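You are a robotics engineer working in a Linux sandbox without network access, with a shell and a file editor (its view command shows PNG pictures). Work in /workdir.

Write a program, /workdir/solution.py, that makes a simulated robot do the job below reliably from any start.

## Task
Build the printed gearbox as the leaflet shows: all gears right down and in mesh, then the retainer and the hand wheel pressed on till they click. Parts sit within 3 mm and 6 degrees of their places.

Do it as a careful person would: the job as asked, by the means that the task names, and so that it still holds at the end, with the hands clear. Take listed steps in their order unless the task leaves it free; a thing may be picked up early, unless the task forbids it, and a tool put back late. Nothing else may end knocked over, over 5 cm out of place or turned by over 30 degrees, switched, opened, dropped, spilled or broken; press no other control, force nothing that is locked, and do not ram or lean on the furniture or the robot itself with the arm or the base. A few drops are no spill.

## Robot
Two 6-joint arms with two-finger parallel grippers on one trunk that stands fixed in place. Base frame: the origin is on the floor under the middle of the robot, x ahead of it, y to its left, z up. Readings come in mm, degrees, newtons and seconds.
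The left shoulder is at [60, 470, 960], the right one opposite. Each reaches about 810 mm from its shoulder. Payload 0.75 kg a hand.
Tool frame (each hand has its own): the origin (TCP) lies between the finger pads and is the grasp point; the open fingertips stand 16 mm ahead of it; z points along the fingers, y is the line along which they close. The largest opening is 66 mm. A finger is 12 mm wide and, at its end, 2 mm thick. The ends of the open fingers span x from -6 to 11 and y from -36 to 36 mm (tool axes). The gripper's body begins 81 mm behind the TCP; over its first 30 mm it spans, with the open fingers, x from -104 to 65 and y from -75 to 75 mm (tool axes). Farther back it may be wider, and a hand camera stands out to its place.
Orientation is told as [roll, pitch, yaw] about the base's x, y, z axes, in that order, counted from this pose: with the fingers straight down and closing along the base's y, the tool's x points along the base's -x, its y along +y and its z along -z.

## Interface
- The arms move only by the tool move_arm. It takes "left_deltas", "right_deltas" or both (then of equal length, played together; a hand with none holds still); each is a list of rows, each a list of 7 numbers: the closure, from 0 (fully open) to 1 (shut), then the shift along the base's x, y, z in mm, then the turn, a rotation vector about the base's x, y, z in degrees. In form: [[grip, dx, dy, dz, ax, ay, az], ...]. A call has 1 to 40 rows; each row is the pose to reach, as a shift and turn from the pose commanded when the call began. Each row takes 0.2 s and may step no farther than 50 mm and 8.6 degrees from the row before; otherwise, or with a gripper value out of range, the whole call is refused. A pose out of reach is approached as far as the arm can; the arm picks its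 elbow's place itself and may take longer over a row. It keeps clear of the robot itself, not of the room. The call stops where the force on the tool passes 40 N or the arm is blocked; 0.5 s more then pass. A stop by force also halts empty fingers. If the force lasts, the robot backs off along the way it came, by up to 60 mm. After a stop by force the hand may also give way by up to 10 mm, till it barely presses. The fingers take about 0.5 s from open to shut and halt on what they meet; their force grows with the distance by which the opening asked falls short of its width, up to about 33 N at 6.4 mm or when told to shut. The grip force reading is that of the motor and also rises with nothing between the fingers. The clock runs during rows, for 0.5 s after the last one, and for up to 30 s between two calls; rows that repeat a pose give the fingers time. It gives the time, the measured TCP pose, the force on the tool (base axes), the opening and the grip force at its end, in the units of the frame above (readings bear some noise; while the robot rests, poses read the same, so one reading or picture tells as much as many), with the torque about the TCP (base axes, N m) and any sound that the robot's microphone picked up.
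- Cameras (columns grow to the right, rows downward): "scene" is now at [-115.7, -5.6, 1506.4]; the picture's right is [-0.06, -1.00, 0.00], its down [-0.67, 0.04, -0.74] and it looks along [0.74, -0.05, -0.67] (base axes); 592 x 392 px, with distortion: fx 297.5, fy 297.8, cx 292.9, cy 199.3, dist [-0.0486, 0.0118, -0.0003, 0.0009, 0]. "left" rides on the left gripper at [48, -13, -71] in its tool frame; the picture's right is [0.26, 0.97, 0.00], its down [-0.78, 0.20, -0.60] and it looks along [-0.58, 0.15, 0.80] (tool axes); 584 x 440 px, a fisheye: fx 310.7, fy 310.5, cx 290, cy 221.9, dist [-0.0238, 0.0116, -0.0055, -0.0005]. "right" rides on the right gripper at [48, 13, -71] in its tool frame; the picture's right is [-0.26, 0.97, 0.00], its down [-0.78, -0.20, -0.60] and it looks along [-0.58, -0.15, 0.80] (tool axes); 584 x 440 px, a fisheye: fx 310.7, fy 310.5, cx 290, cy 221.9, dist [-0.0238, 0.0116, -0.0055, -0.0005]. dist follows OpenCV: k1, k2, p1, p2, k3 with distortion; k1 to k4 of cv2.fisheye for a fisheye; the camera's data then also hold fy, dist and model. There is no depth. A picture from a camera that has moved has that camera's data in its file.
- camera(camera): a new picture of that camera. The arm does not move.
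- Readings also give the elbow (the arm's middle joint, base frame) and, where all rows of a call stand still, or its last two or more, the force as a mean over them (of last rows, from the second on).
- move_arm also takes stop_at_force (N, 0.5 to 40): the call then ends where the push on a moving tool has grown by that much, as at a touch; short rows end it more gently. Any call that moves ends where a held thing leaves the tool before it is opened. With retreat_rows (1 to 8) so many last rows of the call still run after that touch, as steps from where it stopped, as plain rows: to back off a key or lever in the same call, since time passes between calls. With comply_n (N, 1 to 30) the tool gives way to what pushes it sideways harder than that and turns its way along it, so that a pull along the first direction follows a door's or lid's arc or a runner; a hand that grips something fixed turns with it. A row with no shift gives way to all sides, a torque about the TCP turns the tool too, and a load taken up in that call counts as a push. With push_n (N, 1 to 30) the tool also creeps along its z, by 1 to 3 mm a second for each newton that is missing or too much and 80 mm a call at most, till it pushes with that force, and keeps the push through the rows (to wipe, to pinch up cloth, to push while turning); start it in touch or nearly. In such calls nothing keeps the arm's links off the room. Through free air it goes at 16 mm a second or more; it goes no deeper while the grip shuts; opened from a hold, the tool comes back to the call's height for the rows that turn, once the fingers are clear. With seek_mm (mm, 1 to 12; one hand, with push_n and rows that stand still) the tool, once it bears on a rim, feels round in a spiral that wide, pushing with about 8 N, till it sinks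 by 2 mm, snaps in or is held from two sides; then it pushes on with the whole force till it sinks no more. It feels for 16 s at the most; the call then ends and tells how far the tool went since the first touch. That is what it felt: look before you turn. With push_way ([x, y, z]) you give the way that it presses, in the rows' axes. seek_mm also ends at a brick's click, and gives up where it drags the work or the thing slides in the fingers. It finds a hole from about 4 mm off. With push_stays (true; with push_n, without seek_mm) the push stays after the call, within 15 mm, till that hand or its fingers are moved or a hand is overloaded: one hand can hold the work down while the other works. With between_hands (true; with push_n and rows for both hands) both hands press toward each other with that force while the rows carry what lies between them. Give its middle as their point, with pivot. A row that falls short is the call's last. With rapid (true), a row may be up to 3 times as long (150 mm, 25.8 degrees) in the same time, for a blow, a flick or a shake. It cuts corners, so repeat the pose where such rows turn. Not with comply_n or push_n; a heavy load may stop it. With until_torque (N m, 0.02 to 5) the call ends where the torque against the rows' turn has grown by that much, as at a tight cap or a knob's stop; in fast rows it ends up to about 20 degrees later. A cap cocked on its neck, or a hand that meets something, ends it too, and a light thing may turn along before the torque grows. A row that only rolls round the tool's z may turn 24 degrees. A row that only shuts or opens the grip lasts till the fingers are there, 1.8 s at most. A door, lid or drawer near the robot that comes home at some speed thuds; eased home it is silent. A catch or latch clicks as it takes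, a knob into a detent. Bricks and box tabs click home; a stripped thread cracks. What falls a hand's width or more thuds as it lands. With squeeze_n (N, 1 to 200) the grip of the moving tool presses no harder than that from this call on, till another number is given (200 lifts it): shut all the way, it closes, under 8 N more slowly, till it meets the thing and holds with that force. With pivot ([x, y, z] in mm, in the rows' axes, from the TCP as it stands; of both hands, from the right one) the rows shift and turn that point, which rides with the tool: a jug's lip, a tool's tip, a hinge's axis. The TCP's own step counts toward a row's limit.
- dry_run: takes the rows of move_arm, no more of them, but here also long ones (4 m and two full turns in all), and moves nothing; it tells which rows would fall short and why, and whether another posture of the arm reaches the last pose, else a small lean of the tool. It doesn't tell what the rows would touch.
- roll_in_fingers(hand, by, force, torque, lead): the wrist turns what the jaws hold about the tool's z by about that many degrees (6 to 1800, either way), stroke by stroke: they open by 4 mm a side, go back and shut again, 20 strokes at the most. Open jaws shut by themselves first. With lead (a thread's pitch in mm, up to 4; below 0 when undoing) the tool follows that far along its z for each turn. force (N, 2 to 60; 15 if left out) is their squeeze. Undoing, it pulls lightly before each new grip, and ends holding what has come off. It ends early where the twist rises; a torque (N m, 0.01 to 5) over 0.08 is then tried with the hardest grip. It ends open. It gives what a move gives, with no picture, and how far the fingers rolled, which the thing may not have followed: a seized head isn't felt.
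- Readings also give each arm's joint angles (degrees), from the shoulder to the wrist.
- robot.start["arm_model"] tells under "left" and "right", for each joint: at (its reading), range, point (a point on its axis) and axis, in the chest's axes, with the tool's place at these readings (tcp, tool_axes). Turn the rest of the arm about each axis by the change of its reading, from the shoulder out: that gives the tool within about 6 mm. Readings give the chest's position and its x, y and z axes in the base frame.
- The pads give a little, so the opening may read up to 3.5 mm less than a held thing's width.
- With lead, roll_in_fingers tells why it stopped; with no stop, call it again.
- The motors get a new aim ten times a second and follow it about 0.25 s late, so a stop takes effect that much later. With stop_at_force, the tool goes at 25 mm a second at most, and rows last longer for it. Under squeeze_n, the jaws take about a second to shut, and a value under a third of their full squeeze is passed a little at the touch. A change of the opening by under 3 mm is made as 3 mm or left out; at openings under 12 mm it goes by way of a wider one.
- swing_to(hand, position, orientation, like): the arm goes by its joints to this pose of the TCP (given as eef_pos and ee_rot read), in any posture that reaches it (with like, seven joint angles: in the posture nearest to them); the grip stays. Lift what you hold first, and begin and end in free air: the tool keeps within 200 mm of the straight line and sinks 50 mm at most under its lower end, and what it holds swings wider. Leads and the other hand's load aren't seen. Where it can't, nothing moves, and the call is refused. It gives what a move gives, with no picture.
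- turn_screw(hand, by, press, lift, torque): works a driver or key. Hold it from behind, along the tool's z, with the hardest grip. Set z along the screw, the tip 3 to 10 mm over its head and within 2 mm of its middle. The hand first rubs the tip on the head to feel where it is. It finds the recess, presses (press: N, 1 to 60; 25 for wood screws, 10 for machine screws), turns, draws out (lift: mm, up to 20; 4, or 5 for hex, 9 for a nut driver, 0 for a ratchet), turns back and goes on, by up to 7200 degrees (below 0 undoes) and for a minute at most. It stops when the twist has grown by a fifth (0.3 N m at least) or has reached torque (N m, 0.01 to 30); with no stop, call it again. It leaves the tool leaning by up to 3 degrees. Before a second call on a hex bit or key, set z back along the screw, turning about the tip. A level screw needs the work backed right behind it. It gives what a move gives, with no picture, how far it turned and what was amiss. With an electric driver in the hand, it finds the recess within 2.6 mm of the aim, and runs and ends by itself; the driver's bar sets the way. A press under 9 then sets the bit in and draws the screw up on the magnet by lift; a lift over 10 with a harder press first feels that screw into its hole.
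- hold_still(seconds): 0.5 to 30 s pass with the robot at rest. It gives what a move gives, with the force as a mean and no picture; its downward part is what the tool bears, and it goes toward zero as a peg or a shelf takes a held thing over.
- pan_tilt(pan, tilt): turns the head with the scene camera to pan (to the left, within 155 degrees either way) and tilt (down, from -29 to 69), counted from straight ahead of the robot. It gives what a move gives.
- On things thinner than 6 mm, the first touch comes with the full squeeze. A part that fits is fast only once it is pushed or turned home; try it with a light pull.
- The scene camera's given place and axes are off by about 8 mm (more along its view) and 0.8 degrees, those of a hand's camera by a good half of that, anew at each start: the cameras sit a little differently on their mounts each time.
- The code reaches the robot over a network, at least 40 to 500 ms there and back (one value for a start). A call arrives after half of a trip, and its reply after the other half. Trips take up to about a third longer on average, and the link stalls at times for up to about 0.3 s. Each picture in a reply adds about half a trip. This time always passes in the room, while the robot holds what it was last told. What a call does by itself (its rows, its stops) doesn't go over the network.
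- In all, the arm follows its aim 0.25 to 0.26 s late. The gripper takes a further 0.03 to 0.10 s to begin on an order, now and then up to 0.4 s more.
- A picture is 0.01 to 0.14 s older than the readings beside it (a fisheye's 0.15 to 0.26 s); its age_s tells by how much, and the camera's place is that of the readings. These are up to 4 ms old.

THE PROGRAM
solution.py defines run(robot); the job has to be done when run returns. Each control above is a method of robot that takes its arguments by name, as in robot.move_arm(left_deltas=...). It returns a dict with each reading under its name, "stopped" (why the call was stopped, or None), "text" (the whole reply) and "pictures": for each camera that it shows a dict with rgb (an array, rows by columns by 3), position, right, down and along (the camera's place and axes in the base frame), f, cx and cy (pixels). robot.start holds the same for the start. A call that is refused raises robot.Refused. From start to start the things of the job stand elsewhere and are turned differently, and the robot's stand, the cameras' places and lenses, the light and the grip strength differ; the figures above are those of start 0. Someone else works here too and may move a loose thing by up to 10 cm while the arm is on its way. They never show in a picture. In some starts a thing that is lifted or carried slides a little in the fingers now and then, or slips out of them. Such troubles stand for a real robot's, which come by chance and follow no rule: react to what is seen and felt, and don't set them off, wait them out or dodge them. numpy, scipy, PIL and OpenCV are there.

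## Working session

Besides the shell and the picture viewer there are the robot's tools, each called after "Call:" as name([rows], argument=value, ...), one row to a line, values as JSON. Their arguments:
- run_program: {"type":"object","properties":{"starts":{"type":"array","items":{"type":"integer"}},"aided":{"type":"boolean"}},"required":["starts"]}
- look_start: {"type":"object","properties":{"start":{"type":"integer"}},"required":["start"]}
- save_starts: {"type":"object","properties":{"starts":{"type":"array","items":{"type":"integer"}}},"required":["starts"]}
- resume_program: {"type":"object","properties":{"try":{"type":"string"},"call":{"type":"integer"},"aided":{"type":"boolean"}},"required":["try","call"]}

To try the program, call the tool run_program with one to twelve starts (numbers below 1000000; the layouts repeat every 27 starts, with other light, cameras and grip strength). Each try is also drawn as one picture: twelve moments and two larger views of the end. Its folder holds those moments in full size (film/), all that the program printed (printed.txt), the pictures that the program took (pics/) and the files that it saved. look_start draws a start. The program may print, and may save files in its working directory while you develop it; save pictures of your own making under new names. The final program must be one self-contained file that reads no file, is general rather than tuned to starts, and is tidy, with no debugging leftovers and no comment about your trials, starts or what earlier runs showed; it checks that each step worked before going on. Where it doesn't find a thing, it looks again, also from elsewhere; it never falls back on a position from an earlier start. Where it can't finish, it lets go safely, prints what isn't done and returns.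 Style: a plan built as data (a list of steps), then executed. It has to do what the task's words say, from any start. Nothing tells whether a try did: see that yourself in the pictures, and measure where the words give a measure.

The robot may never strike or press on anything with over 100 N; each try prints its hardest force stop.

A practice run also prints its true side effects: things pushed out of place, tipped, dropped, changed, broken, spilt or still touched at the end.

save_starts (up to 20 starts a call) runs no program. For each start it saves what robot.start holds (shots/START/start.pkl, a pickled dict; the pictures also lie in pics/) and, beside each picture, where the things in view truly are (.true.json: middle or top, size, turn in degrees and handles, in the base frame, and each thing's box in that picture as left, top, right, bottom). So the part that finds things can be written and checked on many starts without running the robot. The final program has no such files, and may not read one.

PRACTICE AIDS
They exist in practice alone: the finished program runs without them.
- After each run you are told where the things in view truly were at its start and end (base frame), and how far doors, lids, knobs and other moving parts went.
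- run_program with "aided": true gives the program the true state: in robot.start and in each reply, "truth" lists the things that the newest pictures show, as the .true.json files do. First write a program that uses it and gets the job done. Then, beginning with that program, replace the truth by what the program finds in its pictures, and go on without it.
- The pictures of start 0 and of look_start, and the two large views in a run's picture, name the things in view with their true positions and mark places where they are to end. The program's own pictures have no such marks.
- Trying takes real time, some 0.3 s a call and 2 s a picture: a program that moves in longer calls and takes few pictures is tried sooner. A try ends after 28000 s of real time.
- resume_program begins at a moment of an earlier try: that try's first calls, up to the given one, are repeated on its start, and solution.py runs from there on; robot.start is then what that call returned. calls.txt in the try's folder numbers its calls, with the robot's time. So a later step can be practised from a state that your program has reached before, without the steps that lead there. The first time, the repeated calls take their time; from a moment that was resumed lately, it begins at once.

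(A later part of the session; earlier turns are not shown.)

```bash
cd /workdir; cat src/a_geom.py src/b_shape.py src/c_view.py
```

```text
import itertools
from dataclasses import dataclass, field

import cv2
import numpy as np
from scipy.optimize import least_squares
from scipy.spatial import ConvexHull, cKDTree
from scipy.spatial.transform import Rotation

# ---------------------------------------------------------------- geometry (mm, degrees)

UP = np.array([0.0, 0.0, 1.0])


def unit(v):
    return v / (np.linalg.norm(v, axis=-1, keepdims=True) + 1e-12)


def wrap(angle, period=360.0):
    return (angle + period / 2) % period - period / 2


def turn(x=0.0, y=0.0, z=0.0):
    """The rotation matrix of a rotation vector."""
    return cv2.Rodrigues(np.radians([x, y, z]))[0]


def turn_vector(rot):
    return Rotation.from_matrix(rot).as_rotvec(degrees=True)


def frame(rot=None, at=(0.0, 0.0, 0.0)):
    pose = np.eye(4)
    if rot is not None:
        pose[:3, :3] = rot
    pose[:3, 3] = at
    return pose


def inverse(pose):
    return frame(pose[:3, :3].T, -pose[:3, :3].T @ pose[:3, 3])


def apply(pose, points):
    return points @ pose[:3, :3].T + pose[:3, 3]


def shifted(pose, by):
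    return frame(at=by) @ pose


def spun(pose, angle):
    """The pose turned about its own z."""
    return pose @ frame(turn(z=angle))


def twist(step):
    """The pose of a shift and a rotation vector."""
    return frame(turn(*step[3:]), step[:3])


def untwist(pose):
    return np.r_[pose[:3, 3], turn_vector(pose[:3, :3])]


def bearing(v):
    return np.degrees(np.arctan2(v[1], v[0]))


def direction(angle):
    return np.array([np.cos(np.radians(angle)), np.sin(np.radians(angle)), 0.0])


def angle_between(a, b):
    return np.degrees(np.arccos(np.clip(unit(a) @ unit(b), -1, 1)))


def swing(a, b):
    """The least rotation that takes direction a to b."""
    return turn(*unit(np.cross(a, b)) * angle_between(a, b))


# ---------------------------------------------------------------- shapes


def lathe(*profile, x=0.0):
    """Corners of a convex round solid, from its (radius, height) pairs."""
    count = 72 if profile[0][0] > 30 else 36
    a = np.arange(count) * 2 * np.pi / count
    return np.vstack([np.c_[x + r * np.cos(a), r * np.sin(a), np.full(count, z)] for r, z in profile])


def rod(radius, low, high, x=0.0):
    return lathe((radius, low), (radius, high), x=x)


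def block(xs, ys, zs):
    return np.array(list(itertools.product(xs, ys, zs)), float)


def mirrored(*corners):
    """Corners of a solid that is the same on both sides of y = 0."""
    corners = np.array(corners, float)
    return np.vstack([corners, corners * [1, -1, 1]])


def around(count, *solids):
    return [s @ turn(z=360 * k / count).T for k in range(count) for s in solids]


class Shape:
    """Convex solids less convex holes: their edges to match in pictures, and voxels to cast rays at."""

    CELL = 0.5

    def __init__(self, solids, holes=(), period=360.0, spacing=1.0, first=None):
        first = first or len(solids)
        self.period = period
        hulls = [ConvexHull(s) for s in [*solids[:first], *holes, *solids[first:]]]
        self.planes = [np.unique(h.equations.round(6), axis=0) for h in hulls]
        self.boxes = [(h.min_bound - 0.01, h.max_bound + 0.01) for h in hulls]
        self.adds = [True] * first + [False] * len(holes) + [True] * (len(solids) - first)
        corners = np.vstack(solids)
        self.low, self.high = corners.min(0), corners.max(0)
        self.middle = (self.low + self.high) / 2 * [period == 360, period == 360, 1]
        self.radius = np.linalg.norm(corners - self.middle, axis=1).max()
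        self.corners = corners[ConvexHull(corners).vertices]
        self._fill_voxels()
        self._trace_edges(hulls, spacing)

    def contains(self, points):
        inside = np.zeros(len(points), bool)
        for planes, (low, high), add in zip(self.planes, self.boxes, self.adds):
            near = np.flatnonzero(((points >= low) & (points <= high)).all(1))
            for part in np.array_split(near, len(near) // 20000 + 1):
                inside[part[(points[part] @ planes[:, :3].T + planes[:, 3]).max(1) < 0]] = add
        return inside

    def _fill_voxels(self):
        self.origin = self.low - 2 * self.CELL
        self.voxels = np.zeros(np.ceil((self.high - self.origin) / self.CELL).astype(int) + 2, bool)
        axes = [self.origin[i] + (np.arange(n) + 0.5) * self.CELL for i, n in enumerate(self.voxels.shape)]
        for planes, (low, high), add in zip(self.planes, self.boxes, self.adds):
            spans = tuple(slice(*np.searchsorted(a, [lo, hi])) for a, lo, hi in zip(axes, low, high))
            x, y, z = np.meshgrid(*[a[s] for a, s in zip(axes, spans)], indexing="ij", sparse=True)
            inside = np.ones(self.voxels[spans].shape, bool)
            for a, b, c, d in planes:
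                inside &= a * x + b * y + d < -c * z
            self.voxels[spans][inside] = add
        inner = self.voxels.copy()
        for axis, step in itertools.product(range(3), (1, -1)):
            inner &= np.roll(self.voxels, step, axis)
        skin = self.origin + (np.argwhere(self.voxels & ~inner) + 0.5) * self.CELL
        self.skin = skin[np.unique((skin // 2).astype(int), axis=0, return_index=True)[1]]

    def _trace_edges(self, hulls, spacing):
        rows = []
        for hull in hulls:
            for face, (corners, others) in enumerate(zip(hull.simplices, hull.neighbors)):
                for k in np.flatnonzero(others > face):
                    n1, n2 = hull.equations[face, :3], hull.equations[others[k], :3]
                    if n1 @ n2 < 0.9999:
                        a, b = hull.points[np.delete(corners, k)]
                        count = max(1, round(np.linalg.norm(b - a) / spacing))
                        rows += [np.r_[a + (b - a) * (i + 0.5) / count, unit(b - a), n1, n2] for i in range(count)]
        point, along, n1, n2 = np.split(np.array(rows), 4, axis=1)
        a = (np.arange(16) + 0.5) * np.pi / 8
        ring = n1[:, None] * np.cos(a)[:, None] + np.cross(along, n1)[:, None] * np.sin(a)[:, None]
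        free = ~self.contains((point[:, None] + 0.25 * ring).reshape(-1, 3)).reshape(-1, 16)
        open_count = free.sum(1)
        sharp = (n1 * n2).sum(1) < 0.85
        outward = unit((ring * free[..., None]).sum(1))
        crease = sharp & (open_count > 1) & (open_count < 15) & (open_count != 8)
        limb = ~sharp & (np.abs(open_count - 8) <= 1) & ((outward * n1).sum(1) > 0.8)
        keep = crease | limb
        self.point, self.along, self.n1, self.n2 = point[keep], along[keep], n1[keep], n2[keep]
        self.outward, self.limb = outward[keep], limb[keep]

    def blocks(self, eye, rays, lengths):
        """Which rays from the eye meet the shape within their length (all in the shape's frame)."""
        with np.errstate(divide="ignore", invalid="ignore"):
            t1, t2 = (self.low - eye) / rays, (self.high - eye) / rays
        enter = np.maximum(np.minimum(t1, t2).max(1), 0)
        leave = np.minimum(np.maximum(t1, t2).min(1), lengths)
        through = np.flatnonzero(leave > enter)
        hit = np.zeros(len(rays), bool)
        if len(through):
            span = (leave - enter)[through]
            t = enter[through, None] + span[:, None] * np.linspace(0, 1, int(span.max() / 1.2) + 3)
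            cell = [((eye[i] - self.origin[i] + rays[through, i, None] * t) / self.CELL).astype(int) for i in range(3)]
            hit[through] = self.voxels[tuple(cell)].any(1)
        return hit


# ---------------------------------------------------------------- pictures


class View:
    """A picture, its lens and the pose of its camera."""

    def __init__(self, picture, pose=None):
        self.rgb = np.asarray(picture["rgb"])[..., :3].astype(np.float32)
        self.focal = np.array([picture["f"], picture.get("fy", picture["f"])])
        self.centre = np.array([picture["cx"], picture["cy"]])
        self.dist = np.array(picture.get("dist", np.zeros(5)), float)
        self.fisheye = picture.get("model") == "fisheye"
        axes = np.array([picture[k] for k in ("right", "down", "along")], float).T
        self.pose = frame(Rotation.from_matrix(axes).as_matrix(), picture["position"]) if pose is None else pose
        self.size = np.array(self.rgb.shape[1::-1])
        self.smooth = cv2.GaussianBlur(self.rgb, (0, 0), 0.6)

    def _bend(self, t):
        k, t2 = self.dist, t * t
        return 1 + t2 * (k[0] + t2 * (k[1] + t2 * (k[2] + t2 * k[3]) if self.fisheye else k[1] + t2 * k[4]))

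    def project(self, local):
        """Pixels of points in the camera's frame."""
        r = np.hypot(local[..., 0], local[..., 1]) + 1e-9
        t = np.arctan2(r, local[..., 2]) if self.fisheye else r / np.maximum(local[..., 2], 1e-6)
        t = np.minimum(t, 1.5)
        return local[..., :2] * (t * self._bend(t) / r)[..., None] * self.focal + self.centre

    def pixel(self, points):
        return self.project(apply(inverse(self.pose), points))

    def ray(self, pixels):
        """Directions, in the base frame, of the rays through these pixels."""
        m = (np.asarray(pixels, float) - self.centre) / self.focal
        t = r = np.linalg.norm(m, axis=-1, keepdims=True) + 1e-9
        for _ in range(8):
            t = r / self._bend(t)
        t = t if self.fisheye else np.arctan(t)
        return np.concatenate([m / r * np.sin(t), np.cos(t)], axis=-1) @ self.pose[:3, :3].T

    def on_level(self, pixels, height):
        rays = self.ray(pixels)
        return self.pose[:3, 3] + rays * (height - self.pose[2, 3]) / np.minimum(rays[..., 2:], -1e-3)

    def shows(self, pixels, border=3):
        inside = ((pixels > border) & (pixels < self.size - 1 - border)).all(-1)
        return inside & (np.linalg.norm((pixels - self.centre) / self.focal, axis=-1) < (1.0 if self.fisheye else 2))

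    def sample(self, image, pixels):
        return cv2.remap(image, pixels.astype(np.float32), None, cv2.INTER_LINEAR, borderMode=cv2.BORDER_REPLICATE)


@dataclass(eq=False)
class Body:
    """A shape at a pose. With a doubt (shifts, turns along its own axes) its pose is open to fitting."""

    shape: Shape
    pose: np.ndarray
    doubt: tuple = None
    held: bool = False  # the pose is told in the camera's frame
    used: bool = True  # else it only hides what lies behind it
    match: float = 0.0  # the share of its edges in sight that the picture confirms
    seen: int = 0

    def local(self, view):
        return self.pose if self.held else inverse(view.pose) @ self.pose


def edges_in_sight(view, body, bodies, most=700):
    """Indices of the body's edge points that the camera can see."""
    shape, pose = body.shape, body.local(view)
    sight = shape.point - inverse(pose)[:3, 3]
    facing = (sight * shape.n1).sum(1) * (sight * shape.n2).sum(1)
    index = np.flatnonzero((~shape.limb | (facing < 0)) & (np.abs((unit(sight) * shape.along).sum(1)) < 0.95))
    index = index[view.shows(view.project(apply(pose, shape.point[index])))]
    index = index[:: len(index) // (2 * most) + 1]
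    for other in bodies:
        into = inverse(other.local(view))
        lifted = apply(into @ pose, shape.point[index] + 0.6 * shape.outward[index]) - into[:3, 3]
        lengths = np.linalg.norm(lifted, axis=1)
        index = index[~other.shape.blocks(into[:3, 3], lifted / lengths[:, None], lengths - 1.0)]
    return index


def edge_normals(view, pose, shape, index):
    points = apply(pose, shape.point[index])
    pixels = view.project(points)
    tangent = unit(view.project(points + 0.1 * shape.along[index] @ pose[:3, :3].T) - pixels)
    return points, pixels, tangent, tangent[:, ::-1] * [1, -1]


def nearest_edges(view, pixels, tangent, normal, reach):
    """How far along each normal the likeliest edge of the picture lies, and its strength from 0 to 1."""
    steps = np.arange(-np.ceil(2 * reach) - 2, np.ceil(2 * reach) + 2.5, 0.5)
    lines = pixels[:, None] + normal[:, None] * steps[:, None]
    colour = sum(view.sample(view.smooth, lines + k * tangent[:, None]) for k in (-1, 0, 1)) / 3
    change, mean = colour[:, 2:] - colour[:, :-2], colour[:, 1:-1] + 12
    level = np.sqrt(colour.mean((1, 2)) / 100 + 0.2)[:, None]
    shade = (change * unit(mean)).sum(2)
    tint = np.maximum((change**2).sum(2) - shade**2, 0)
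    slope = np.sqrt(shade**2 + 4 * tint) / level
    left, mid, right = slope[:, :-2], slope[:, 1:-1], slope[:, 2:]
    strength = mid**2 / (mid**2 + 9.0**2)
    merit = ((mid >= left) & (mid > right)) * strength * np.sqrt(np.sqrt(mid)) * np.exp(-0.5 * (steps[2:-2] / reach) ** 2)
    best = np.arange(len(pixels)), merit.argmax(1)
    between = 0.25 * (left - right)[best] / np.minimum((left - 2 * mid + right)[best], -1e-6)
    return steps[2:-2][best[1]] + np.clip(between, -0.25, 0.25), strength[best] * (merit[best] > 0)


def fit(view, bodies, doubt=None, reaches=(5, 4, 3, 2, 1.5, 1.5, 1.2, 1.2)):
    """Moves the doubtful bodies, and the camera if it has a doubt, till the bodies' edges match the picture."""
    used = [b for b in bodies if b.used]
    free = [(b, b.pose, np.array(b.doubt, float)) for b in used if b.doubt is not None]
    if doubt is not None:
        free.append((view, view.pose, np.array(doubt, float)))
    column = {id(thing): slice(6 * k, 6 * k + 6) for k, (thing, _, _) in enumerate(free)}
    for stage, reach in enumerate(reaches):
        if stage % 3 == 0:
            sight = {b: edges_in_sight(view, b, bodies) for b in used}
        rows, offsets, strengths = [], [], []
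        for body, index in sight.items():
            body.seen, body.match = len(index), 0.0
            if not len(index):
                continue
            pose = body.local(view)
            points, pixels, tangent, normal = edge_normals(view, pose, body.shape, index)
            offset, strength = nearest_edges(view, pixels, tangent, normal, reach)
            body.match = float(np.mean(strength * np.exp(-0.5 * (offset / 0.8) ** 2)))
            pull = np.stack([((view.project(points + 0.01 * e) - pixels) * normal).sum(1) * 100 for e in np.eye(3)], 1)
            row = np.zeros((len(index), 6 * len(free)))
            if id(body) in column:
                own = pull @ pose[:3, :3]
                row[:, column[id(body)]] = np.c_[own, np.radians(np.cross(body.shape.point[index], own))]
            if id(view) in column and not body.held:
                row[:, column[id(view)]] = -np.c_[pull, np.radians(np.cross(points, pull))]
            rows.append(row), offsets.append(offset), strengths.append(strength)
        if not rows or not free:
            return
        rows, offsets, strengths = np.vstack(rows), np.concatenate(offsets), np.concatenate(strengths)
        stiffness = np.concatenate([d**-2 for _, _, d in free])
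        moved = np.concatenate([untwist(inverse(start) @ thing.pose) for thing, start, _ in free])
        step = np.zeros(len(moved))
        for spread in (reach, 0.6 * reach, 0.4 * reach):
            weight = strengths / (1 + ((offsets - rows @ step) / spread) ** 2) ** 1.5 / max(1.5, reach) ** 2
            normal_matrix = rows.T @ (rows * weight[:, None]) + np.diag(stiffness)
            step = np.linalg.solve(normal_matrix, rows.T @ (weight * offsets) - stiffness * moved)
        for thing, _, _ in free:
            thing.pose = thing.pose @ twist(step[column[id(thing)]])
```

```bash
cd /workdir; cat src/e_arm.py dev/x1.py dev/shapes.py dev/shapefit.py
```

```text
# ---------------------------------------------------------------- arms

UPPER_ARM, FOREARM, HAND = np.array([59.6, 0.0, 300.0]), 300.0, 199.7
FLANGE = np.array([[0, 0, 1.0], [0, 1, 0], [-1, 0, 0]])
FINGERS_DOWN = np.diag([-1.0, 1, -1])
JOINT_LOW = np.array([-170, -60, 22, -168, -100, -168.0])
JOINT_HIGH = np.array([170, 68, 160, 168, 120, 168.0])
SLACK = np.array([0.25, 1.6, 0.8, 0.6, 0.5, 0.5])  # how far an aim swings back before its joint follows
WIDEST = 66.0


def chain(q, shoulder):
    """The tool's pose at these joint angles, with each joint's axis and place."""
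    links = [(2, q[0], 0), (1, q[1], UPPER_ARM), (1, q[2] - 90, [FOREARM, 0, 0]), (0, q[3], 0), (1, q[4], 0), (0, q[5], [HAND, 0, 0])]
    rot, at, axes, places = np.eye(3), shoulder, [], []
    for axis, angle, link in links:
        axes.append(rot[:, axis]), places.append(at)
        rot = rot @ turn(*np.eye(3)[axis] * angle)
        at = at + rot @ (np.zeros(3) + link)
    return frame(rot @ FLANGE, at), np.array(axes), np.array(places)


def joints_for(pose, shoulder):
    """Joint angles that reach a tool pose, with the elbow up and the wrist bent down."""
    wrist = pose[:3, 3] - HAND * pose[:3, 2] - shoulder
    upper, far = np.linalg.norm(UPPER_ARM), np.linalg.norm(wrist)
    crank = np.degrees(np.arctan2(UPPER_ARM[0], UPPER_ARM[2]))
    rise, bend = np.degrees(np.arccos(np.clip([(upper**2 + far**2 - FOREARM**2) / (2 * upper * far), (upper**2 + FOREARM**2 - far**2) / (2 * upper * FOREARM)], -1, 1)))
    q = [bearing(wrist), angle_between(wrist, UP) - rise - crank, 180 - bend + crank]
    m = (turn(z=q[0]) @ turn(y=q[1] + q[2] - 90)).T @ pose[:3, :3] @ FLANGE.T
    return np.r_[q, np.degrees([np.arctan2(m[1, 0], -m[2, 0]), np.arccos(np.clip(m[0, 0], -1, 1)), np.arctan2(m[0, 1], m[0, 2])])]


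def jacobian(q, shoulder, point=None):
    """Shift of a point on the tool, and its turn, for one degree of each joint."""
    pose, axes, places = chain(q, shoulder)
    return np.c_[np.radians(np.cross(axes, (pose[:3, 3] if point is None else point) - places)), axes].T


def difference(to, start):
    return np.r_[to[:3, 3] - start[:3, 3], turn_vector(to[:3, :3] @ start[:3, :3].T)]


def leaning(heading, lean):
    """The tool's axes with the fingers leaning from straight down toward the heading."""
    return turn(z=heading) @ turn(y=-lean) @ FINGERS_DOWN


class Motors:
    """One arm as its motors read it. Aims lead the joints by as much as friction holds them back."""

    def __init__(self, robot, side):
        self.robot, self.side = robot, side
        self.shoulder = np.array(robot.start["chest position"]) + robot.start["arm_model"][side]["point"][1]
        self.signs = np.array([-1, 1, 1, -1, 1, -1]) if side == "left" else np.ones(6)
        self.read(robot.start)
        self.aim, self.slack, self.lead = self.q.copy(), SLACK.copy(), np.zeros(6)
        self.grip = float(np.clip(1 - self.opening / WIDEST, 0, 1))

    def read(self, reply):
        self.reply = reply
        self.opening = reply[f"{self.side}_opening"]
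        self.force = np.array(reply[f"{self.side}_wrist_force"], float)
        q = np.delete(reply[f"{self.side}_joint angles"], 2) * self.signs
        rot = Rotation.from_euler("xyz", reply[f"{self.side}_ee_rot"], degrees=True).as_matrix() @ FINGERS_DOWN
        miss = difference(frame(rot, reply[f"{self.side}_eef_pos"]), chain(q, self.shoulder)[0])
        weight = np.array([0.3, 0.3, 0.3, 0.7, 0.7, 0.7])
        rows = jacobian(q, self.shoulder) * weight[:, None]
        self.q = q + np.linalg.solve(rows.T @ rows + np.eye(6), rows.T @ (miss * weight))

    def send(self, aims, grip=None, **options):
        """One call of move_arm through these joint aims."""
        self.grip = self.grip if grip is None else grip
        start = chain(self.aim, self.shoulder)[0]
        rows = [[float(v) for v in (self.grip, *difference(chain(a, self.shoulder)[0], start))] for a in aims]
        self.read(self.robot.move_arm(**{f"{self.side}_deltas": rows}, **options))
        self.aim = np.array(aims[-1])
        return self.reply

    def follow(self, path, speed=30.0, free=True):
        """Moves through a list of joint angles, at this many mm a row."""
        before, aim_before = self.q, self.aim
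        aims, last, lag = [], self.q, self.aim - self.q
        for goal in path:
            step = goal - last
            gap = difference(chain(goal, self.shoulder)[0], chain(last, self.shoulder)[0])
            count = int(max(np.linalg.norm(gap[:3]) / speed, np.abs(step).max() / 7, np.linalg.norm(gap[3:]) / 5.5)) + 1
            lag = np.where(np.abs(step) > 0.1 * SLACK**0.5 * 0.3, self.lead + np.sign(step) * self.slack / 2, lag)
            aims += [last + step * (k + 1) / count + lag for k in range(count)]
            last = goal
        aims = self._paced(aims)
        for k in range(0, len(aims), 38):
            if self.send(aims[k : k + 38])["stopped"]:
                return False
        if free:
            self._learn(step if len(path) > 1 else self.q - before, aim_before - before, len(aims) <= 2)
        return True

    def _paced(self, aims):
        """Splits each step that is too long for one row."""
        paced = [self.aim]
        for aim in aims:
            last = paced[-1]
            gap = difference(chain(aim, self.shoulder)[0], chain(last, self.shoulder)[0])
            count = int(max(np.linalg.norm(gap[:3]) / 46, np.linalg.norm(gap[3:]) / 8)) + 1
            paced += [last + (aim - last) * (k + 1) / count for k in range(count)]
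        return paced[1:]

    def _learn(self, moved, lag_before, short):
        """Joints that have just moved lag by the edge of their slack; those at rest lie within it."""
        lag, way = self.aim - self.q, np.sign(moved) * (np.abs(moved) > 0.08 * SLACK**0.5 + 0.03)
        turned_back = short & (way * (lag_before - self.lead) < -0.4 * self.slack)
        self.slack = np.where(turned_back, np.clip((self.slack + np.abs(lag - lag_before)) / 2, 0.4 * SLACK, 2 * SLACK), self.slack)
        self.lead = np.where(way != 0, lag - way * self.slack / 2, np.clip(self.lead, lag - self.slack / 2, lag + self.slack / 2))
import pickle
LOG=[]
def run(robot):
    T={t['name']:np.array(t['centre']) for t in robot.start['truth'] if 'centre' in t}
    planets=[np.array(t['centre']) for t in robot.start['truth'] if t['name']=='planet gear']
    np.set_printoptions(suppress=True,linewidth=200,precision=2)
    rng=np.random.default_rng(0)
    def settle(m,q,n=3,tol=0.4):
        errs=[]
        for i in range(n):
            m.follow([q]); e=difference(chain(m.q,m.shoulder)[0],chain(q,m.shoulder)[0]); errs.append(e[:3].round(1))
            if np.linalg.norm(e[:3])<tol: break
        print(m.side,'q',q.round(0),'errs',*errs,'dq',m.q-q,'slack',m.slack)
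    def pic(m,tag):
        o=robot.camera(camera=m.side); LOG.append((tag,m.side,o['pictures'][m.side],m.q.copy(),m.aim.copy(),m.reply,m.shoulder))
    def viewpose(m,X,d,dh,lean,up=18):
        sg=1 if m.side=='right' else -1
        R=leaning(bearing(X-m.shoulder)+dh,lean)
        u=np.array([-.58,-.15*sg,.8])*np.cos(np.radians(up))-np.array([-.78,-.2*sg,-.6])*np.sin(np.radians(up))
        P=frame(R,X-R@(np.array([48,13*sg,-70])+d*u)); q=joints_for(P,m.shoulder)
        ok=(q>JOINT_LOW).all() and (q<JOINT_HIGH).all() and q[4]>12
        return q if ok else None,P
    for side in ('right','left'):
        m=Motors(robot,side); sg=1 if side=='right' else -1
        home=joints_for(frame(leaning(30*sg,20),[430,-280*sg,990]),m.shoulder)
        m.follow([home]); pic(m,'home')
        B=T['gearbox base']; n=0
        while n<12:
            q,P=viewpose(m,B,rng.uniform(140,300),rng.uniform(-60,60),rng.uniform(0,50),rng.uniform(12,28))
            if q is None or P[2,3]<850 or P[0,3]>640: continue
            settle(m,q,2); pic(m,'base'); n+=1
        q,P=viewpose(m,B,130,0,38,25); settle(m,q); pic(m,'step')
        for k in range(12):
            P2=shifted(P,rng.uniform(-3,3,3)+[0,0,5]); settle(m,joints_for(P2,m.shoulder),4); pic(m,'step')
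        for name,X in ([('planet',planets[1]),('retainer',T['three-armed retainer'])] if side=='right' else [('sun',T['sun gear']),('wheel',T['hand wheel']),('ring',T['ring gear'])]):
            m.follow([joints_for(frame(leaning(bearing(X-m.shoulder),15),[X[0]-50,X[1]-30*sg,880]),m.shoulder)])
            n=0
            for k in range(5000):
                q,P=viewpose(m,X,rng.uniform(100,150)+(20 if name in('ring','retainer') else 0),rng.uniform(-50,50),[-15,10,30,45][n]+rng.uniform(-10,10),rng.uniform(10,30))
                if q is None or P[2,3]<(850 if name=='sun' else 815): continue
                up=joints_for(shifted(P,[0,0,25]),m.shoulder)
                m.follow([up]); settle(m,q,2); pic(m,name); m.follow([up]); n+=1
                if n==4: break
        m.follow([home]); m.send([m.aim]*4,1); pic(m,'shut'); m.send([m.aim]*4,0)
    pickle.dump(LOG,open('log.pkl','wb'))
from lib import *
P0=dict(plate_ch=1.,plate=6.,pin_r=3.9,pin_top=38.4,mid_top=21.3,pin_ch=1.,pin_d=30.,plate_r=62.,
 g_h=12.,g_root=12.,g_tip=17.,g_w0=1.75,g_w1=1.4,g_r1=15.,g_w2=0.45,g_roof=1.8,g_top=12.,g_bot=0.,hub_r=8.,hub_top=24.,bore=4.6,
 s_r=6.,s_top=58.,s_ch=1.,s_cr=7.,s_ct=16.,
 r_out=54.,r_in=48.,r_tip=43.,r_h=14.,r_w0=1.8,r_w1=0.6,r_roof=1.8,
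 w_r=15.5,w_top=19.,w_ch=2.,w_rib=14.,w_rr=3.,w_rt=14.,
 t_hub=12.,t_top=25.5,t_bore=6.7,t_a0=10.,t_a1=15.,t_aw=5.,t_end=54.,t_boss=8.,t_hole=4.2,t_b1=15.5,t_b0=9.5,t_h0=9.5,t_foot=48.,t_fw=4.5)
def mk(name,**kw):
    p=type('P',(),{**P0,**kw})
    def teeth():
        return around(12,mirrored((p.g_root-.5,p.g_w0,p.g_bot),(p.g_r1,p.g_w1,p.g_bot),(p.g_tip,p.g_w2,p.g_bot),
           (p.g_root-.5,p.g_w0,p.g_top-p.g_roof),(p.g_r1,p.g_w1,p.g_top-p.g_roof),(p.g_tip,p.g_w2,p.g_top-p.g_roof),(p.g_root-.5,0,p.g_top),(p.g_tip-.5,0,p.g_top)))
    if name=='base':
        pin=lambda top,x: lathe((p.pin_r,p.plate),(p.pin_r,top-p.pin_ch),(p.pin_r-p.pin_ch,top),x=x)
        return Shape([lathe((p.plate_r,0),(p.plate_r,p.plate-p.plate_ch),(p.plate_r-p.plate_ch,p.plate)),pin(p.mid_top,0),*around(3,pin(p.pin_top,p.pin_d))],period=120,spacing=1.5)
    if name=='planet': return Shape([rod(p.g_root,0,p.g_h),rod(p.hub_r,p.g_h,p.hub_top),*teeth()],[rod(p.bore,-1,p.hub_top)],period=30)
    if name=='sun': return Shape([rod(p.g_root,0,p.g_h),rod(p.s_cr,p.g_h,p.s_ct),lathe((p.s_r,p.s_ct),(p.s_r,p.s_top-p.s_ch),(p.s_r-p.s_ch,p.s_top)),*teeth()],period=30)
    if name=='ring':
        t=mirrored((p.r_in+.2,p.r_w0,p.r_h),(p.r_tip,p.r_w1,p.r_h),(p.r_in+.2,p.r_w0,p.r_roof),(p.r_tip,p.r_w1,p.r_roof),(p.r_in+.2,0,0),(p.r_tip,0,0))
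        return Shape([rod(p.r_out,0,p.r_h)]+around(36,t),[rod(p.r_in,0,p.r_h)],period=10,spacing=2,first=1)
    if name=='wheel': return Shape([lathe((p.w_r,0),(p.w_r,p.w_top-p.w_ch),(p.w_r-p.w_ch,p.w_top)),*around(10,rod(p.w_rr,0,p.w_rt,x=p.w_rib))],period=36)
    if name=='retainer':
        return Shape([rod(p.t_hub,p.t_h0,p.t_top),*around(3,block((8,p.t_end),(-p.t_aw,p.t_aw),(p.t_a0,p.t_a1)),rod(p.t_boss,p.t_b0,p.t_b1,x=30),block((p.t_foot,p.t_end),(-p.t_fw,p.t_fw),(0,p.t_a0)))],
            [rod(p.t_bore,0,p.t_top),*around(3,rod(p.t_hole,0,p.t_b1,x=30))],period=120)
def draw(view,bodies,box=None,s=4,gamma=0.7,pad=12):
    im=view.rgb[...,::-1]/255; pts=[]
    for b in bodies:
        if not b.used: continue
        i=edges_in_sight(view,b,bodies,5000); pts.append(view.project(apply(b.local(view),b.shape.point[i])))
    al=np.vstack(pts)
    if box is None:
        if not len(al): box=(0,0,*view.size)
        else: box=(*np.maximum(al.min(0)-pad,0).astype(int),*np.minimum(al.max(0)+pad,view.size).astype(int))
    x0,y0,x1,y1=box
    if s>20: s=s/max(x1-x0,y1-y0)
    c=cv2.resize((im[y0:y1,x0:x1]**gamma*255).astype(np.uint8),None,fx=s,fy=s,interpolation=cv2.INTER_CUBIC)
    for u,v in al: cv2.circle(c,(int((u-x0+.5)*s),int((v-y0+.5)*s)),1 if s>2.5 else 0,(255,0,255),-1)
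    return c
import sys,pickle,time,json; sys.path.insert(0,'/workdir/dev')
from shapes import *; from mont import mont
import shapes
np.set_printoptions(suppress=True,linewidth=200,precision=2)
def load(png):
    d=json.load(open(png[:-4]+'.json')); d['rgb']=cv2.imread(png)[...,::-1]; return View(d)
def tune(name,items,keys,sweeps=2,step=0.6,start={},doubt=(3,3,3,3,3,3)):
    """items: (view, pose, occluders)"""
    P=dict(start)
    def score(P,keep=False):
        s=mk(name,**P); tot=0
        for it in items:
            b=Body(s,it[1],doubt); fit(it[0],[b]+it[2],None,(2,1.5,1.2,1.2)); tot+=b.match
            if keep: it[1]=b.pose
        return tot/len(items)
    for sw in range(sweeps):
        for k in keys:
            v=P.get(k,P0[k]); xs=v+step*np.array([-2,-1,0,1,2.]); ys=[]
            for x in xs:
                try: ys.append(score({**P,k:x}))
                except Exception as e: ys.append(0)
            ys=np.array(ys); i=ys.argmax(); x=xs[i]
            if 0<i<4: x+=step*0.5*(ys[i-1]-ys[i+1])/min(ys[i-1]-2*ys[i]+ys[i+1],-1e-9)
            P[k]=round(float(x),2); s=score(P,True)
        print(name,P,round(s,3),flush=True); step*=0.6
    return P
def coarse(v,shape,pose,yaws,occ=[],doubt=(10,10,10,3,3,10)):
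    best=None
    for y in yaws:
        b=Body(shape,spun(pose,y),doubt); fit(v,[b]+occ,None,(12,10,8,6,4,3,2,1.5,1.2))
        if best is None or b.match>best.match: best=b
    return best
```

```bash
cd /workdir; cat runs/007_start3/printed.txt | cut -c1-260 | head -70; cat dev/mont.py dev/zoom.py; ls runs/007_start3
```

```text
right q [ 27.  48.  45.  28.  76. -70.] errs [  0.1  -5.3 -11.6] [ 0.6 -0.9 -3.8] dq [-0.15  0.09  0.61  0.26 -0.57 -0.1 ] slack [0.33 1.6  0.8  0.73 0.5  0.55]
right q [ 66.  57.  37. -36.  80.  84.] errs [ 4.  -2.2  4.3] [-5.9  3.5 -1.9] dq [ 0.57  0.08  0.1   0.28 -0.05  0.4 ] slack [0.33 1.64 0.75 0.59 0.48 0.55]
right q [43. 40. 51.  1. 74. -6.] errs [ 3.6 -4.4  3.7] [-3.2 -0.3  0.3] dq [ 0.07 -0.69  1.16  0.39 -0.42 -0.17] slack [0.29 1.98 1.33 0.59 0.69 0.55]
right q [ 51.  26. 103. -79.  17.  94.] errs [ 3.4 -0.9  3.4] [0.5 0.4 1. ] dq [-0.06 -0.04 -0.07 -0.17 -0.16  0.18] slack [0.26 1.98 1.33 0.68 0.69 0.64]
right q [ 35.  28.  90.  27.  34. -45.] errs [ 2.6  0.7 -0.2] [2.3 0.1 3.6] dq [-0.09 -0.16 -0.34 -0.2   0.02  0.63] slack [0.26 1.9  1.33 0.58 0.69 0.32]
right q [ 52.  36.  76. -21.  44.  42.] errs [-1.4 -1.5 -3.9] [-0.6  2.1  3.2] dq [ 0.24 -0.16 -0.25 -0.23  0.14  0.35] slack [0.26 1.82 1.33 0.69 0.76 0.5 ]
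right q [ 54.  55.  41. -28.  69.  65.] errs [ 0.3 -3.3 -5.4] [2.4 3.2 7.2] dq [ 0.    0.75 -2.72  0.21  1.28 -0.59] slack [0.26 1.82 1.33 0.69 0.76 0.5 ]
right q [ 19.  59.  44.  49.  77. -95.] errs [ 2.4 -3.6 11.1] [1.3 2.4 3.4] dq [ 0.21 -0.24 -0.18 -0.03 -0.43  0.  ] slack [0.16 1.82 1.24 0.68 0.76 0.5 ]
right q [43. 32. 72. -0. 50.  1.] errs [2.3 1.6 3.9] [-2.3  0.6  1.7] dq [ 0.17 -0.13 -0.23  0.1   0.75  0.05] slack [0.24 1.82 1.24 0.63 0.38 0.53]
right q [ 33.  41.  68.  30.  46. -54.] errs [ 3.1 -0.9  2.7] [-0.4 -1.  -2.5] dq [-0.07  0.26 -0.16 -0.18  0.43 -0.04] slack [0.28 1.82 1.24 0.54 0.21 0.54]
right q [ 55.  38.  75. -41.  44.  69.] errs [-1.  -0.4 -1.4] [ 0.8 -1.3  0. ] dq [ 0.04  0.12 -0.12 -0.59  0.51  0.29] slack [0.3  1.82 1.24 0.54 0.21 0.69]
right q [42. 54. 40.  3. 63. -7.] errs [2.9 0.4 2.2] [ 0.4 -0.2  0.1] dq [ 0.   -0.11  0.21 -0.12 -0.24  0.38] slack [0.3  1.82 1.24 0.48 0.21 0.5 ]
right q [42. 48. 67.  1. 27. -1.] errs [ 0.6  0.8 -3.3] [-0.2 -0.3  0.1] [1.9 1.  4.2] dq [-0.   -0.22 -0.14 -0.31 -0.32  0.56] slack [0.28 1.82 1.17 0.24 0.37 0.28]
right q [43. 48. 67.  0. 27. -1.] errs [-0.3 -1.7 -3.5] [-0.   0.4  0. ] [0.5 0.7 1.1] [ 0.3 -0.4  0.2] dq [ 0.06 -0.02 -0.01 -0.68  0.05  0.84] slack [0.28 1.88 0.86 0.29 0.37 0.42]
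right q [43. 48. 67.  0. 27. -1.] errs [-1.1  0.5 -2.2] [-0.2 -0.  -0.8] [1.2 0.1 2.4] [-1.5 -1.8 -2.6] dq [-0.05 -0.17  0.83  0.19 -0.52 -0.37] slack [0.28 1.79 0.77 0.24 0.2  0.26]
right q [42. 48. 66.  1. 28. -2.] errs [-0.2  2.   1.6] [1.2 0.9 2.1] [-1.  -1.4 -2.5] [-1.9 -1.5 -2.2] dq [-0.04 -0.12  0.47  0.38  0.16 -0.47] slack [0.35 1.79 0.32 0.24 0.2  0.24]
right q [43. 48. 67.  0. 27. -1.] errs [1.2 1.3 4. ] [0.3 0.4 0.5] [-1.1 -0.9 -1.7] [-0.  -1.3 -1.5] dq [ 0.    0.05  0.11 -0.63  0.1   0.76] slack [0.35 1.79 0.32 0.32 0.25 0.38]
right q [42. 47. 67.  1. 28. -1.] errs [-0.6  0.2 -2.1] [ 0.  -0.3  0.2] dq [-0.07 -0.05  0.04  0.36  0.04 -0.33] slack [0.39 1.79 0.32 0.39 0.33 0.36]
right q [42. 48. 67.  1. 27. -2.] errs [1.6 1.2 3.4] [-0.7 -0.  -0.5] [ 0.3 -0.5 -0.5] [-0.7  1.4 -0.2] dq [ 0.12  0.05  0.01  0.09 -0.22 -0.29] slack [0.31 1.88 0.32 0.24 0.21 0.2 ]
right q [42. 48. 66.  1. 27. -2.] errs [-1.5 -0.8 -2.3] [-0.8 -0.8 -1.6] [ 0.8 -0.3  0.9] [1.7 0.2 1.9] dq [ 0.04 -0.07 -0.04 -0.89 -0.38  0.64] slack [0.32 1.91 0.32 0.45 0.34 0.32]
right q [42. 48. 67.  1. 27. -1.] errs [-0.2  1.6  1.4] [0.7 1.  2.2] [-0.2 -0.6 -1.1] [-0.9 -0.7  0. ] dq [-0.07 -0.06 -0.12  0.57  0.69 -0.42] slack [0.34 1.95 0.32 0.51 0.35 0.37]
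right q [42. 48. 66.  1. 28. -2.] errs [-0.7 -1.8 -3.2] [0.2 0.8 0.3] [0.9 1.9 2.9] [-1.  -2.6 -3.3] dq [-0.18 -0.08  0.7   0.47 -0.29 -1.15] slack [0.3  1.87 0.32 0.41 0.2  0.59]
right q [42. 48. 66.  1. 28. -1.] errs [-1.  -1.1  1.5] [-0.3 -0.8  1.1] [ 0.3 -0.1 -1. ] [1.6 0.2 0.8] dq [-0.    0.16 -0.42 -0.54  0.14  0.74] slack [0.23 1.79 0.32 0.27 0.2  0.37]
right q [42. 48. 66.  1. 28. -2.] errs [-0.4  1.6  2.1] [ 0.5  0.7 -0.2] [-0.5  1.4 -0.7] [-0.2  0.4 -0.8] dq [-0.05  0.16 -0.22  0.58  0.23 -0.66] slack [0.2  1.68 0.32 0.29 0.2  0.33]
right q [42. 49. 66.  1. 28. -1.] errs [ 1.6 -0.2  2.2] [-0.4 -0.6 -0.5] [-0.1 -1.1 -0.6] [-1.4 -0.2 -1.2] dq [ 0.11 -0.02  0.15 -0.34  0.17  0.78] slack [0.24 1.68 0.32 0.24 0.31 0.2 ]
right q [32. 40. 75.  5. 71. 34.] errs [1.4 1.8 1.1] [ 0.7  1.  -0.8] dq [ 0.08  0.22 -0.26 -0.08 -0.05  0.02] slack [0.21 1.68 0.45 0.24 0.45 0.22]
right q [32. 36. 86. -1. 49.  7.] errs [-1.  -0.1 -0.9] [-2.1 -1.6 -3.1] dq [ 0.04  0.1   0.46 -0.2  -0.12 -0.05] slack [0.21 1.76 0.68 0.24 0.31 0.24]
right q [ 36.  24. 107. -21.  27.  39.] errs [-3.5 -0.5 -3.4] [-0.9 -0.3 -0.6] dq [ 0.06 -0.09  0.34 -0.41 -0.29 -0.06] slack [0.24 1.76 0.85 0.45 0.31 0.2 ]
right q [  11.   33.  112.   83.   49. -135.] errs [-0.1 -0.7  1.5] [ 1.  -0.  -1.8] dq [ 0.14  0.14 -0.1   0.03 -0.56 -0.01] slack [0.38 1.76 0.97 0.46 0.28 0.2 ]
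left q [-66.  43.  69.  46.  56. -86.] errs [-2.5 -2.4 -4.7] [ 2.2  2.2 -2.2] dq [ 0.32  0.03  0.37  0.11 -0.39  0.23] slack [0.16 1.62 0.8  0.66 0.5  0.38]
left q [-26.  57.  43. -39.  71.  83.] errs [-0.2 -0.5  2.6] [-1.   0.9 -4.5] dq [0.   0.35 0.06 0.19 0.12 0.66] slack [0.16 1.79 0.77 0.56 0.56 0.38]
left q [-38.  50.  55. -18.  49.  36.] errs [-3.8 -1.6  1.4] [0.7 1.2 1.9] dq [ 0.11 -0.54  0.81 -0.19 -0.72  0.37] slack [0.1  2.06 1.17 0.56 0.92 0.38]
left q [-31.  30.  94. -56.  30.  79.] errs [0.1 2.2 2.3] [-2.1 -0.3 -3.1] dq [-0.24  0.06  0.51 -0.33 -0.55  0.18] slack [0.12 2.03 1.17 0.56 0.92 0.38]
left q [-34.  40.  60. -16.  65.  47.] errs [ 1.7 -0.5  1.7] [ 0.3 -0.9 -1.1] dq [-0.2   0.07  0.04  0.42 -0.36  0.02] slack [0.12 2.07 1.15 0.56 0.74 0.38]
left q [-36.  36.  63. -15.  62.  39.] errs [ 1.3 -0.3  1.9] [ 0.2  0.4 -1.1] dq [ 0.04  0.09  0.03  0.01 -0.02 -0.33] slack [0.12 2.07 1.15 0.56 0.74 0.38]
left q [-53.  38.  63.  16.  59. -39.] errs [-3.2 -2.7 -0.9] [ 0.2 -0.4  2.2] dq [ 0.07 -0.1  -0.24 -0.32  0.15  0.24] slack [0.1  2.07 1.03 0.4  0.66 0.26]
left q [-22.  54.  55. -51.  66.  94.] errs [-1.8  1.6 -0.9] [-0.1 -0.5 -1.2] dq [-0.04  0.3  -0.37  0.08  0.21 -0.15] slack [0.1  2.22 1.22 0.4  0.77 0.26]
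left q [-59.  54.  50.  35.  61. -73.] errs [-4.7 -6.8  6.2] [-1.9  2.9 -4.7] dq [-0.12  0.1   0.68  0.38  0.24 -0.45] slack [0.16 2.17 1.22 0.4  0.65 0.26]
left q [-46.  41.  61.   2.  57.  -5.] errs [ 1.6 -2.   2.1] [-0.4 -0.7  0. ] dq [-0.02 -0.03  0.07 -0.2  -0.16  0.46] slack [0.15 2.17 1.22 0.5  0.65 0.5 ]
left q [-48.  46.  62.   9.  46. -19.] errs [-1.4  0.5 -2.6] [ 2.9 -1.9  5.8] dq [-0.01 -0.16 -0.56  0.41 -0.13 -0.52] slack [0.15 2.09 0.94 0.5  0.65 0.5 ]
left q [-35.  39.  54. -15.  71.  42.] errs [ 0.6  0.4 -0.3] [ 0.1  1.  -0.9] dq [0.08 0.01 0.13 0.01 0.04 0.1 ] slack [0.19 2.09 0.88 0.49 0.67 0.5 ]
left q [-43.  51.  61.  -1.  30.   1.] errs [-8.2 -1.8 -0.9] [1.6 2.1 0. ] [ 1.6  0.5 -0.2] dq [ 0.15  0.34 -0.77 -0.17  0.75 -0.01] slack [0.14 2.09 0.96 0.41 0.72 0.5 ]
left q [-43.  51.  60.  -1.  31.   2.] errs [-2.1 -0.8 -0.6] [ 1.5 -0.1 -0.1] [-0.1 -1.4  2.7] [ 1.5 -0.4  3.8] dq [ 0.1  -0.12 -0.46 -0.22  0.37  0.18] slack [0.14 2.04 0.71 0.43 0.56 0.39]
left q [-44.  51.  61.  -1.  30.   1.] errs [-0.6  2.5 -3.9] [-1.5  0.2 -1.3] [ 0. -3.  5.] [ 0.8  0.3 -1.5] dq [ 0.01 -0.04  0.67  0.38 -1.24 -0.45] slack [0.17 2.08 0.34 0.32 0.62 0.25]
left q [-43.  51.  61.  -1.  30.   1.] errs [-2.6  1.1 -3.8] [1.8 0.7 0.6] [1.4 2.3 0.5] [-0.7 -2.2  1.8] dq [-0.08 -0.03 -0.19 -0.62 -0.02  0.49] slack [0.17 2.08 0.44 0.31 0.27 0.25]
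left q [-44.  50.  62.  -1.  29.   1.] errs [ 1.3 -0.4  0.5] [-1.6  0.2 -1.2] [-1.4 -0.1 -0.8] [ 0.4  1.5 -1.2] dq [ 0.01 -0.01  0.22  0.72 -0.08 -0.82] slack [0.16 2.08 0.44 0.36 0.23 0.41]
left q [-44.  50.  62.  -1.  30.   1.] errs [-0.8 -0.6  0.6] [0.9 0.2 1.6] [-0.2  1.  -2.3] [ 0.3 -1.4  1. ] dq [-0.01  0.17 -0.55 -0.36  0.38  0.96] slack [0.16 2.02 0.44 0.25 0.2  0.48]
left q [-43.  51.  61.  -1.  30.   1.] errs [ 0.4 -2.5  2.3] [-0.2  0.5 -1.1] [ 1.6 -1.1  4.3] [-0.2  0.3 -1.7] dq [-0.02  0.02  0.35  0.17 -0.49 -0.38] slack [0.21 2.04 0.32 0.24 0.24 0.2 ]
left q [-43.  51.  59.  -1.  31.   1.] errs [-2.3  1.4 -4.5] [ 0.4  0.1 -0.8] [-0.7 -0.1 -0.1] [ 1.7  1.9 -0.2] dq [ 0.09 -0.    0.05  0.82 -0.06 -0.69] slack [0.14 2.   0.62 0.41 0.36 0.34]
left q [-43.  50.  62.  -1.  29.   1.] errs [-1.1 -2.1  0.7] [-0.5 -1.   0.6] [0.4 0.6 0.1] [-0.6  0.7 -0.4] dq [ 0.13 -0.06  0.07 -0.79  0.27  0.94] slack [0.14 2.01 0.7  0.39 0.42 0.47]
left q [-44.  51.  61.  -0.  30.   1.] errs [ 1.3  2.4 -1. ] [ 0.  -1.7  0.8] [-0.6 -0.9  0.8] [0.7 0.1 0.4] dq [ 0.02  0.02 -0.06  0.2  -0.07 -0.55] slack [0.28 1.97 0.63 0.24 0.34 0.27]
left q [-43.  50.  62.  -1.  30.   1.] errs [ 2.4  0.5 -0.3] [-0.5 -0.5  0.5] [ 0.3 -0.3  0.9] [-0.5 -0.8 -0.4] dq [-0.08  0.16 -0.33 -0.03  0.37  0.3 ] slack [0.25 2.11 0.79 0.32 0.41 0.24]
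left q [-43.  51.  60.  -1.  31.   1.] errs [-1.3  1.1 -1.1] [ 0.1  0.6 -1. ] [-2.8  3.4 -0.8] [-0.4 -1.2  0.2] dq [-0.03 -0.03  0.14 -0.48 -0.41  0.54] slack [0.25 1.96 0.72 0.24 0.27 0.27]
left q [-43.  51.  60.  -1.  31.   1.] errs [ 0.4 -0.4  1.2] [ 0.4  0.5 -1.9] [ 0.8  0.2 -0.8] [0.4 0.3 0.9] dq [-0.02 -0.07 -0.02  0.37  0.04 -0.3 ] slack [0.25 2.06 0.85 0.24 0.42 0.2 ]
left q [-39.  41.  68.   2.  77.  21.] errs [ 0.   0.2 -0. ] dq [-0.07 -0.08  0.15  0.24 -0.15  0.14] slack [0.25 2.06 0.78 0.36 0.35 0.2 ]
left q [-39.  27.  93.  10.  54. -54.] errs [-0.9  1.4 -1. ] [-0.1  0.1 -1.7] dq [-0.02  0.2   0.02  0.07 -0.11 -0.09] slack [0.15 1.97 0.65 0.24 0.37 0.2 ]
left q [-31.  22. 103. -19.  39.  49.] errs [-1.2  0.9  0.1] [ 1.6 -0.6 -1. ] dq [-0.04  0.34 -0.39  0.3  -0.   -0.21] slack [0.23 1.92 0.46 0.24 0.39 0.2 ]
left q [ -43.   13.  130.  109.   12. -122.] errs [-0.5 -0.3 -1.2] [-1.2  0.5  1.1] dq [-0.09 -0.35  0.19 -1.2  -0.01  1.68] slack [0.23 1.52 0.46 0.6  0.35 0.84]
left q [-38.  67.  23.  -2.  96. -17.] errs [-0.1 -2.2 -1.4] [ 0.1 -1.1 -3.9] dq [-0.06  1.28 -1.81 -0.06  0.7  -0.42] slack [0.2  2.15 1.36 0.45 0.7  0.48]
left q [-38.  55.  45.   0.  79. -29.] errs [-0.5 -0.2  1. ] [-0.1 -1.9  2.7] dq [-0.08  0.19 -0.9  -0.23  0.7   0.05] slack [0.2  2.06 1.15 0.34 0.65 0.38]
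left q [-39.  40.  79.   4.  41. -10.] errs [-1.5  1.8 -0.6] [ 0.5 -2.   0.9] dq [-0.    0.17 -0.51 -0.57  0.25  0.41] slack [0.2  2.12 0.9  0.29 0.52 0.42]
left q [ -51.   32.  109.   96.   30. -125.] errs [-0.8  2.9 -2.5] [ 1.6 -2.8  3.8] dq [ 0.04 -0.23 -0.59 -0.97 -0.34  0.96] slack [0.15 1.82 0.6  0.48 0.27 0.48]
import sys, cv2, numpy as np, os
def mont(files,out,cols=3,scale=1.0,crop=None):
    ims=[]
    for f in files:
        im=cv2.imread(f) if isinstance(f,str) else f
        if crop: im=im[crop[1]:crop[3],crop[0]:crop[2]]
        im=cv2.resize(im,None,fx=scale,fy=scale,interpolation=cv2.INTER_CUBIC if scale>1 else cv2.INTER_AREA)
        if isinstance(f,str): cv2.putText(im,os.path.basename(f)[:-4],(4,14),0,0.5,(0,255,255),1)
        ims.append(im)
    h=max(i.shape[0] for i in ims); w=max(i.shape[1] for i in ims)
    ims=[cv2.copyMakeBorder(i,0,h-i.shape[0],0,w-i.shape[1],0) for i in ims]
    while len(ims)%cols: ims.append(np.zeros_like(ims[0]))
    cv2.imwrite(out,np.vstack([np.hstack(ims[i:i+cols]) for i in range(0,len(ims),cols)]))
if __name__=='__main__':
    out,cols,scale=sys.argv[1:4]; mont(sys.argv[4:],out,int(cols),float(scale))
import cv2, numpy as np
def zoom(f,box,s=4,gamma=1.0,grid=20):
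    im=cv2.imread(f) if isinstance(f,str) else f
    x0,y0,x1,y1=box
    c=im[y0:y1,x0:x1].astype(np.float32)/255
    c=(np.clip(c,0,1)**gamma*255).astype(np.uint8)
    c=cv2.resize(c,None,fx=s,fy=s,interpolation=cv2.INTER_CUBIC)
    if grid:
        for x in range((x0//grid+1)*grid,x1,grid):
            X=int((x-x0+.5)*s); cv2.line(c,(X,0),(X,8),(0,255,255),1); cv2.putText(c,str(x),(X-10,20),0,0.35,(0,255,255),1)
            for y in range((y0//grid+1)*grid,y1,grid): cv2.circle(c,(X,int((y-y0+.5)*s)),1,(0,0,255),-1)
        for y in range((y0//grid+1)*grid,y1,grid):
            Y=int((y-y0+.5)*s); cv2.line(c,(0,Y),(8,Y),(0,255,255),1); cv2.putText(c,str(y),(10,Y+4),0,0.35,(0,255,255),1)
    return c
calls.txt
film
film.png
log.pkl
pics
printed.txt
solution.py
```

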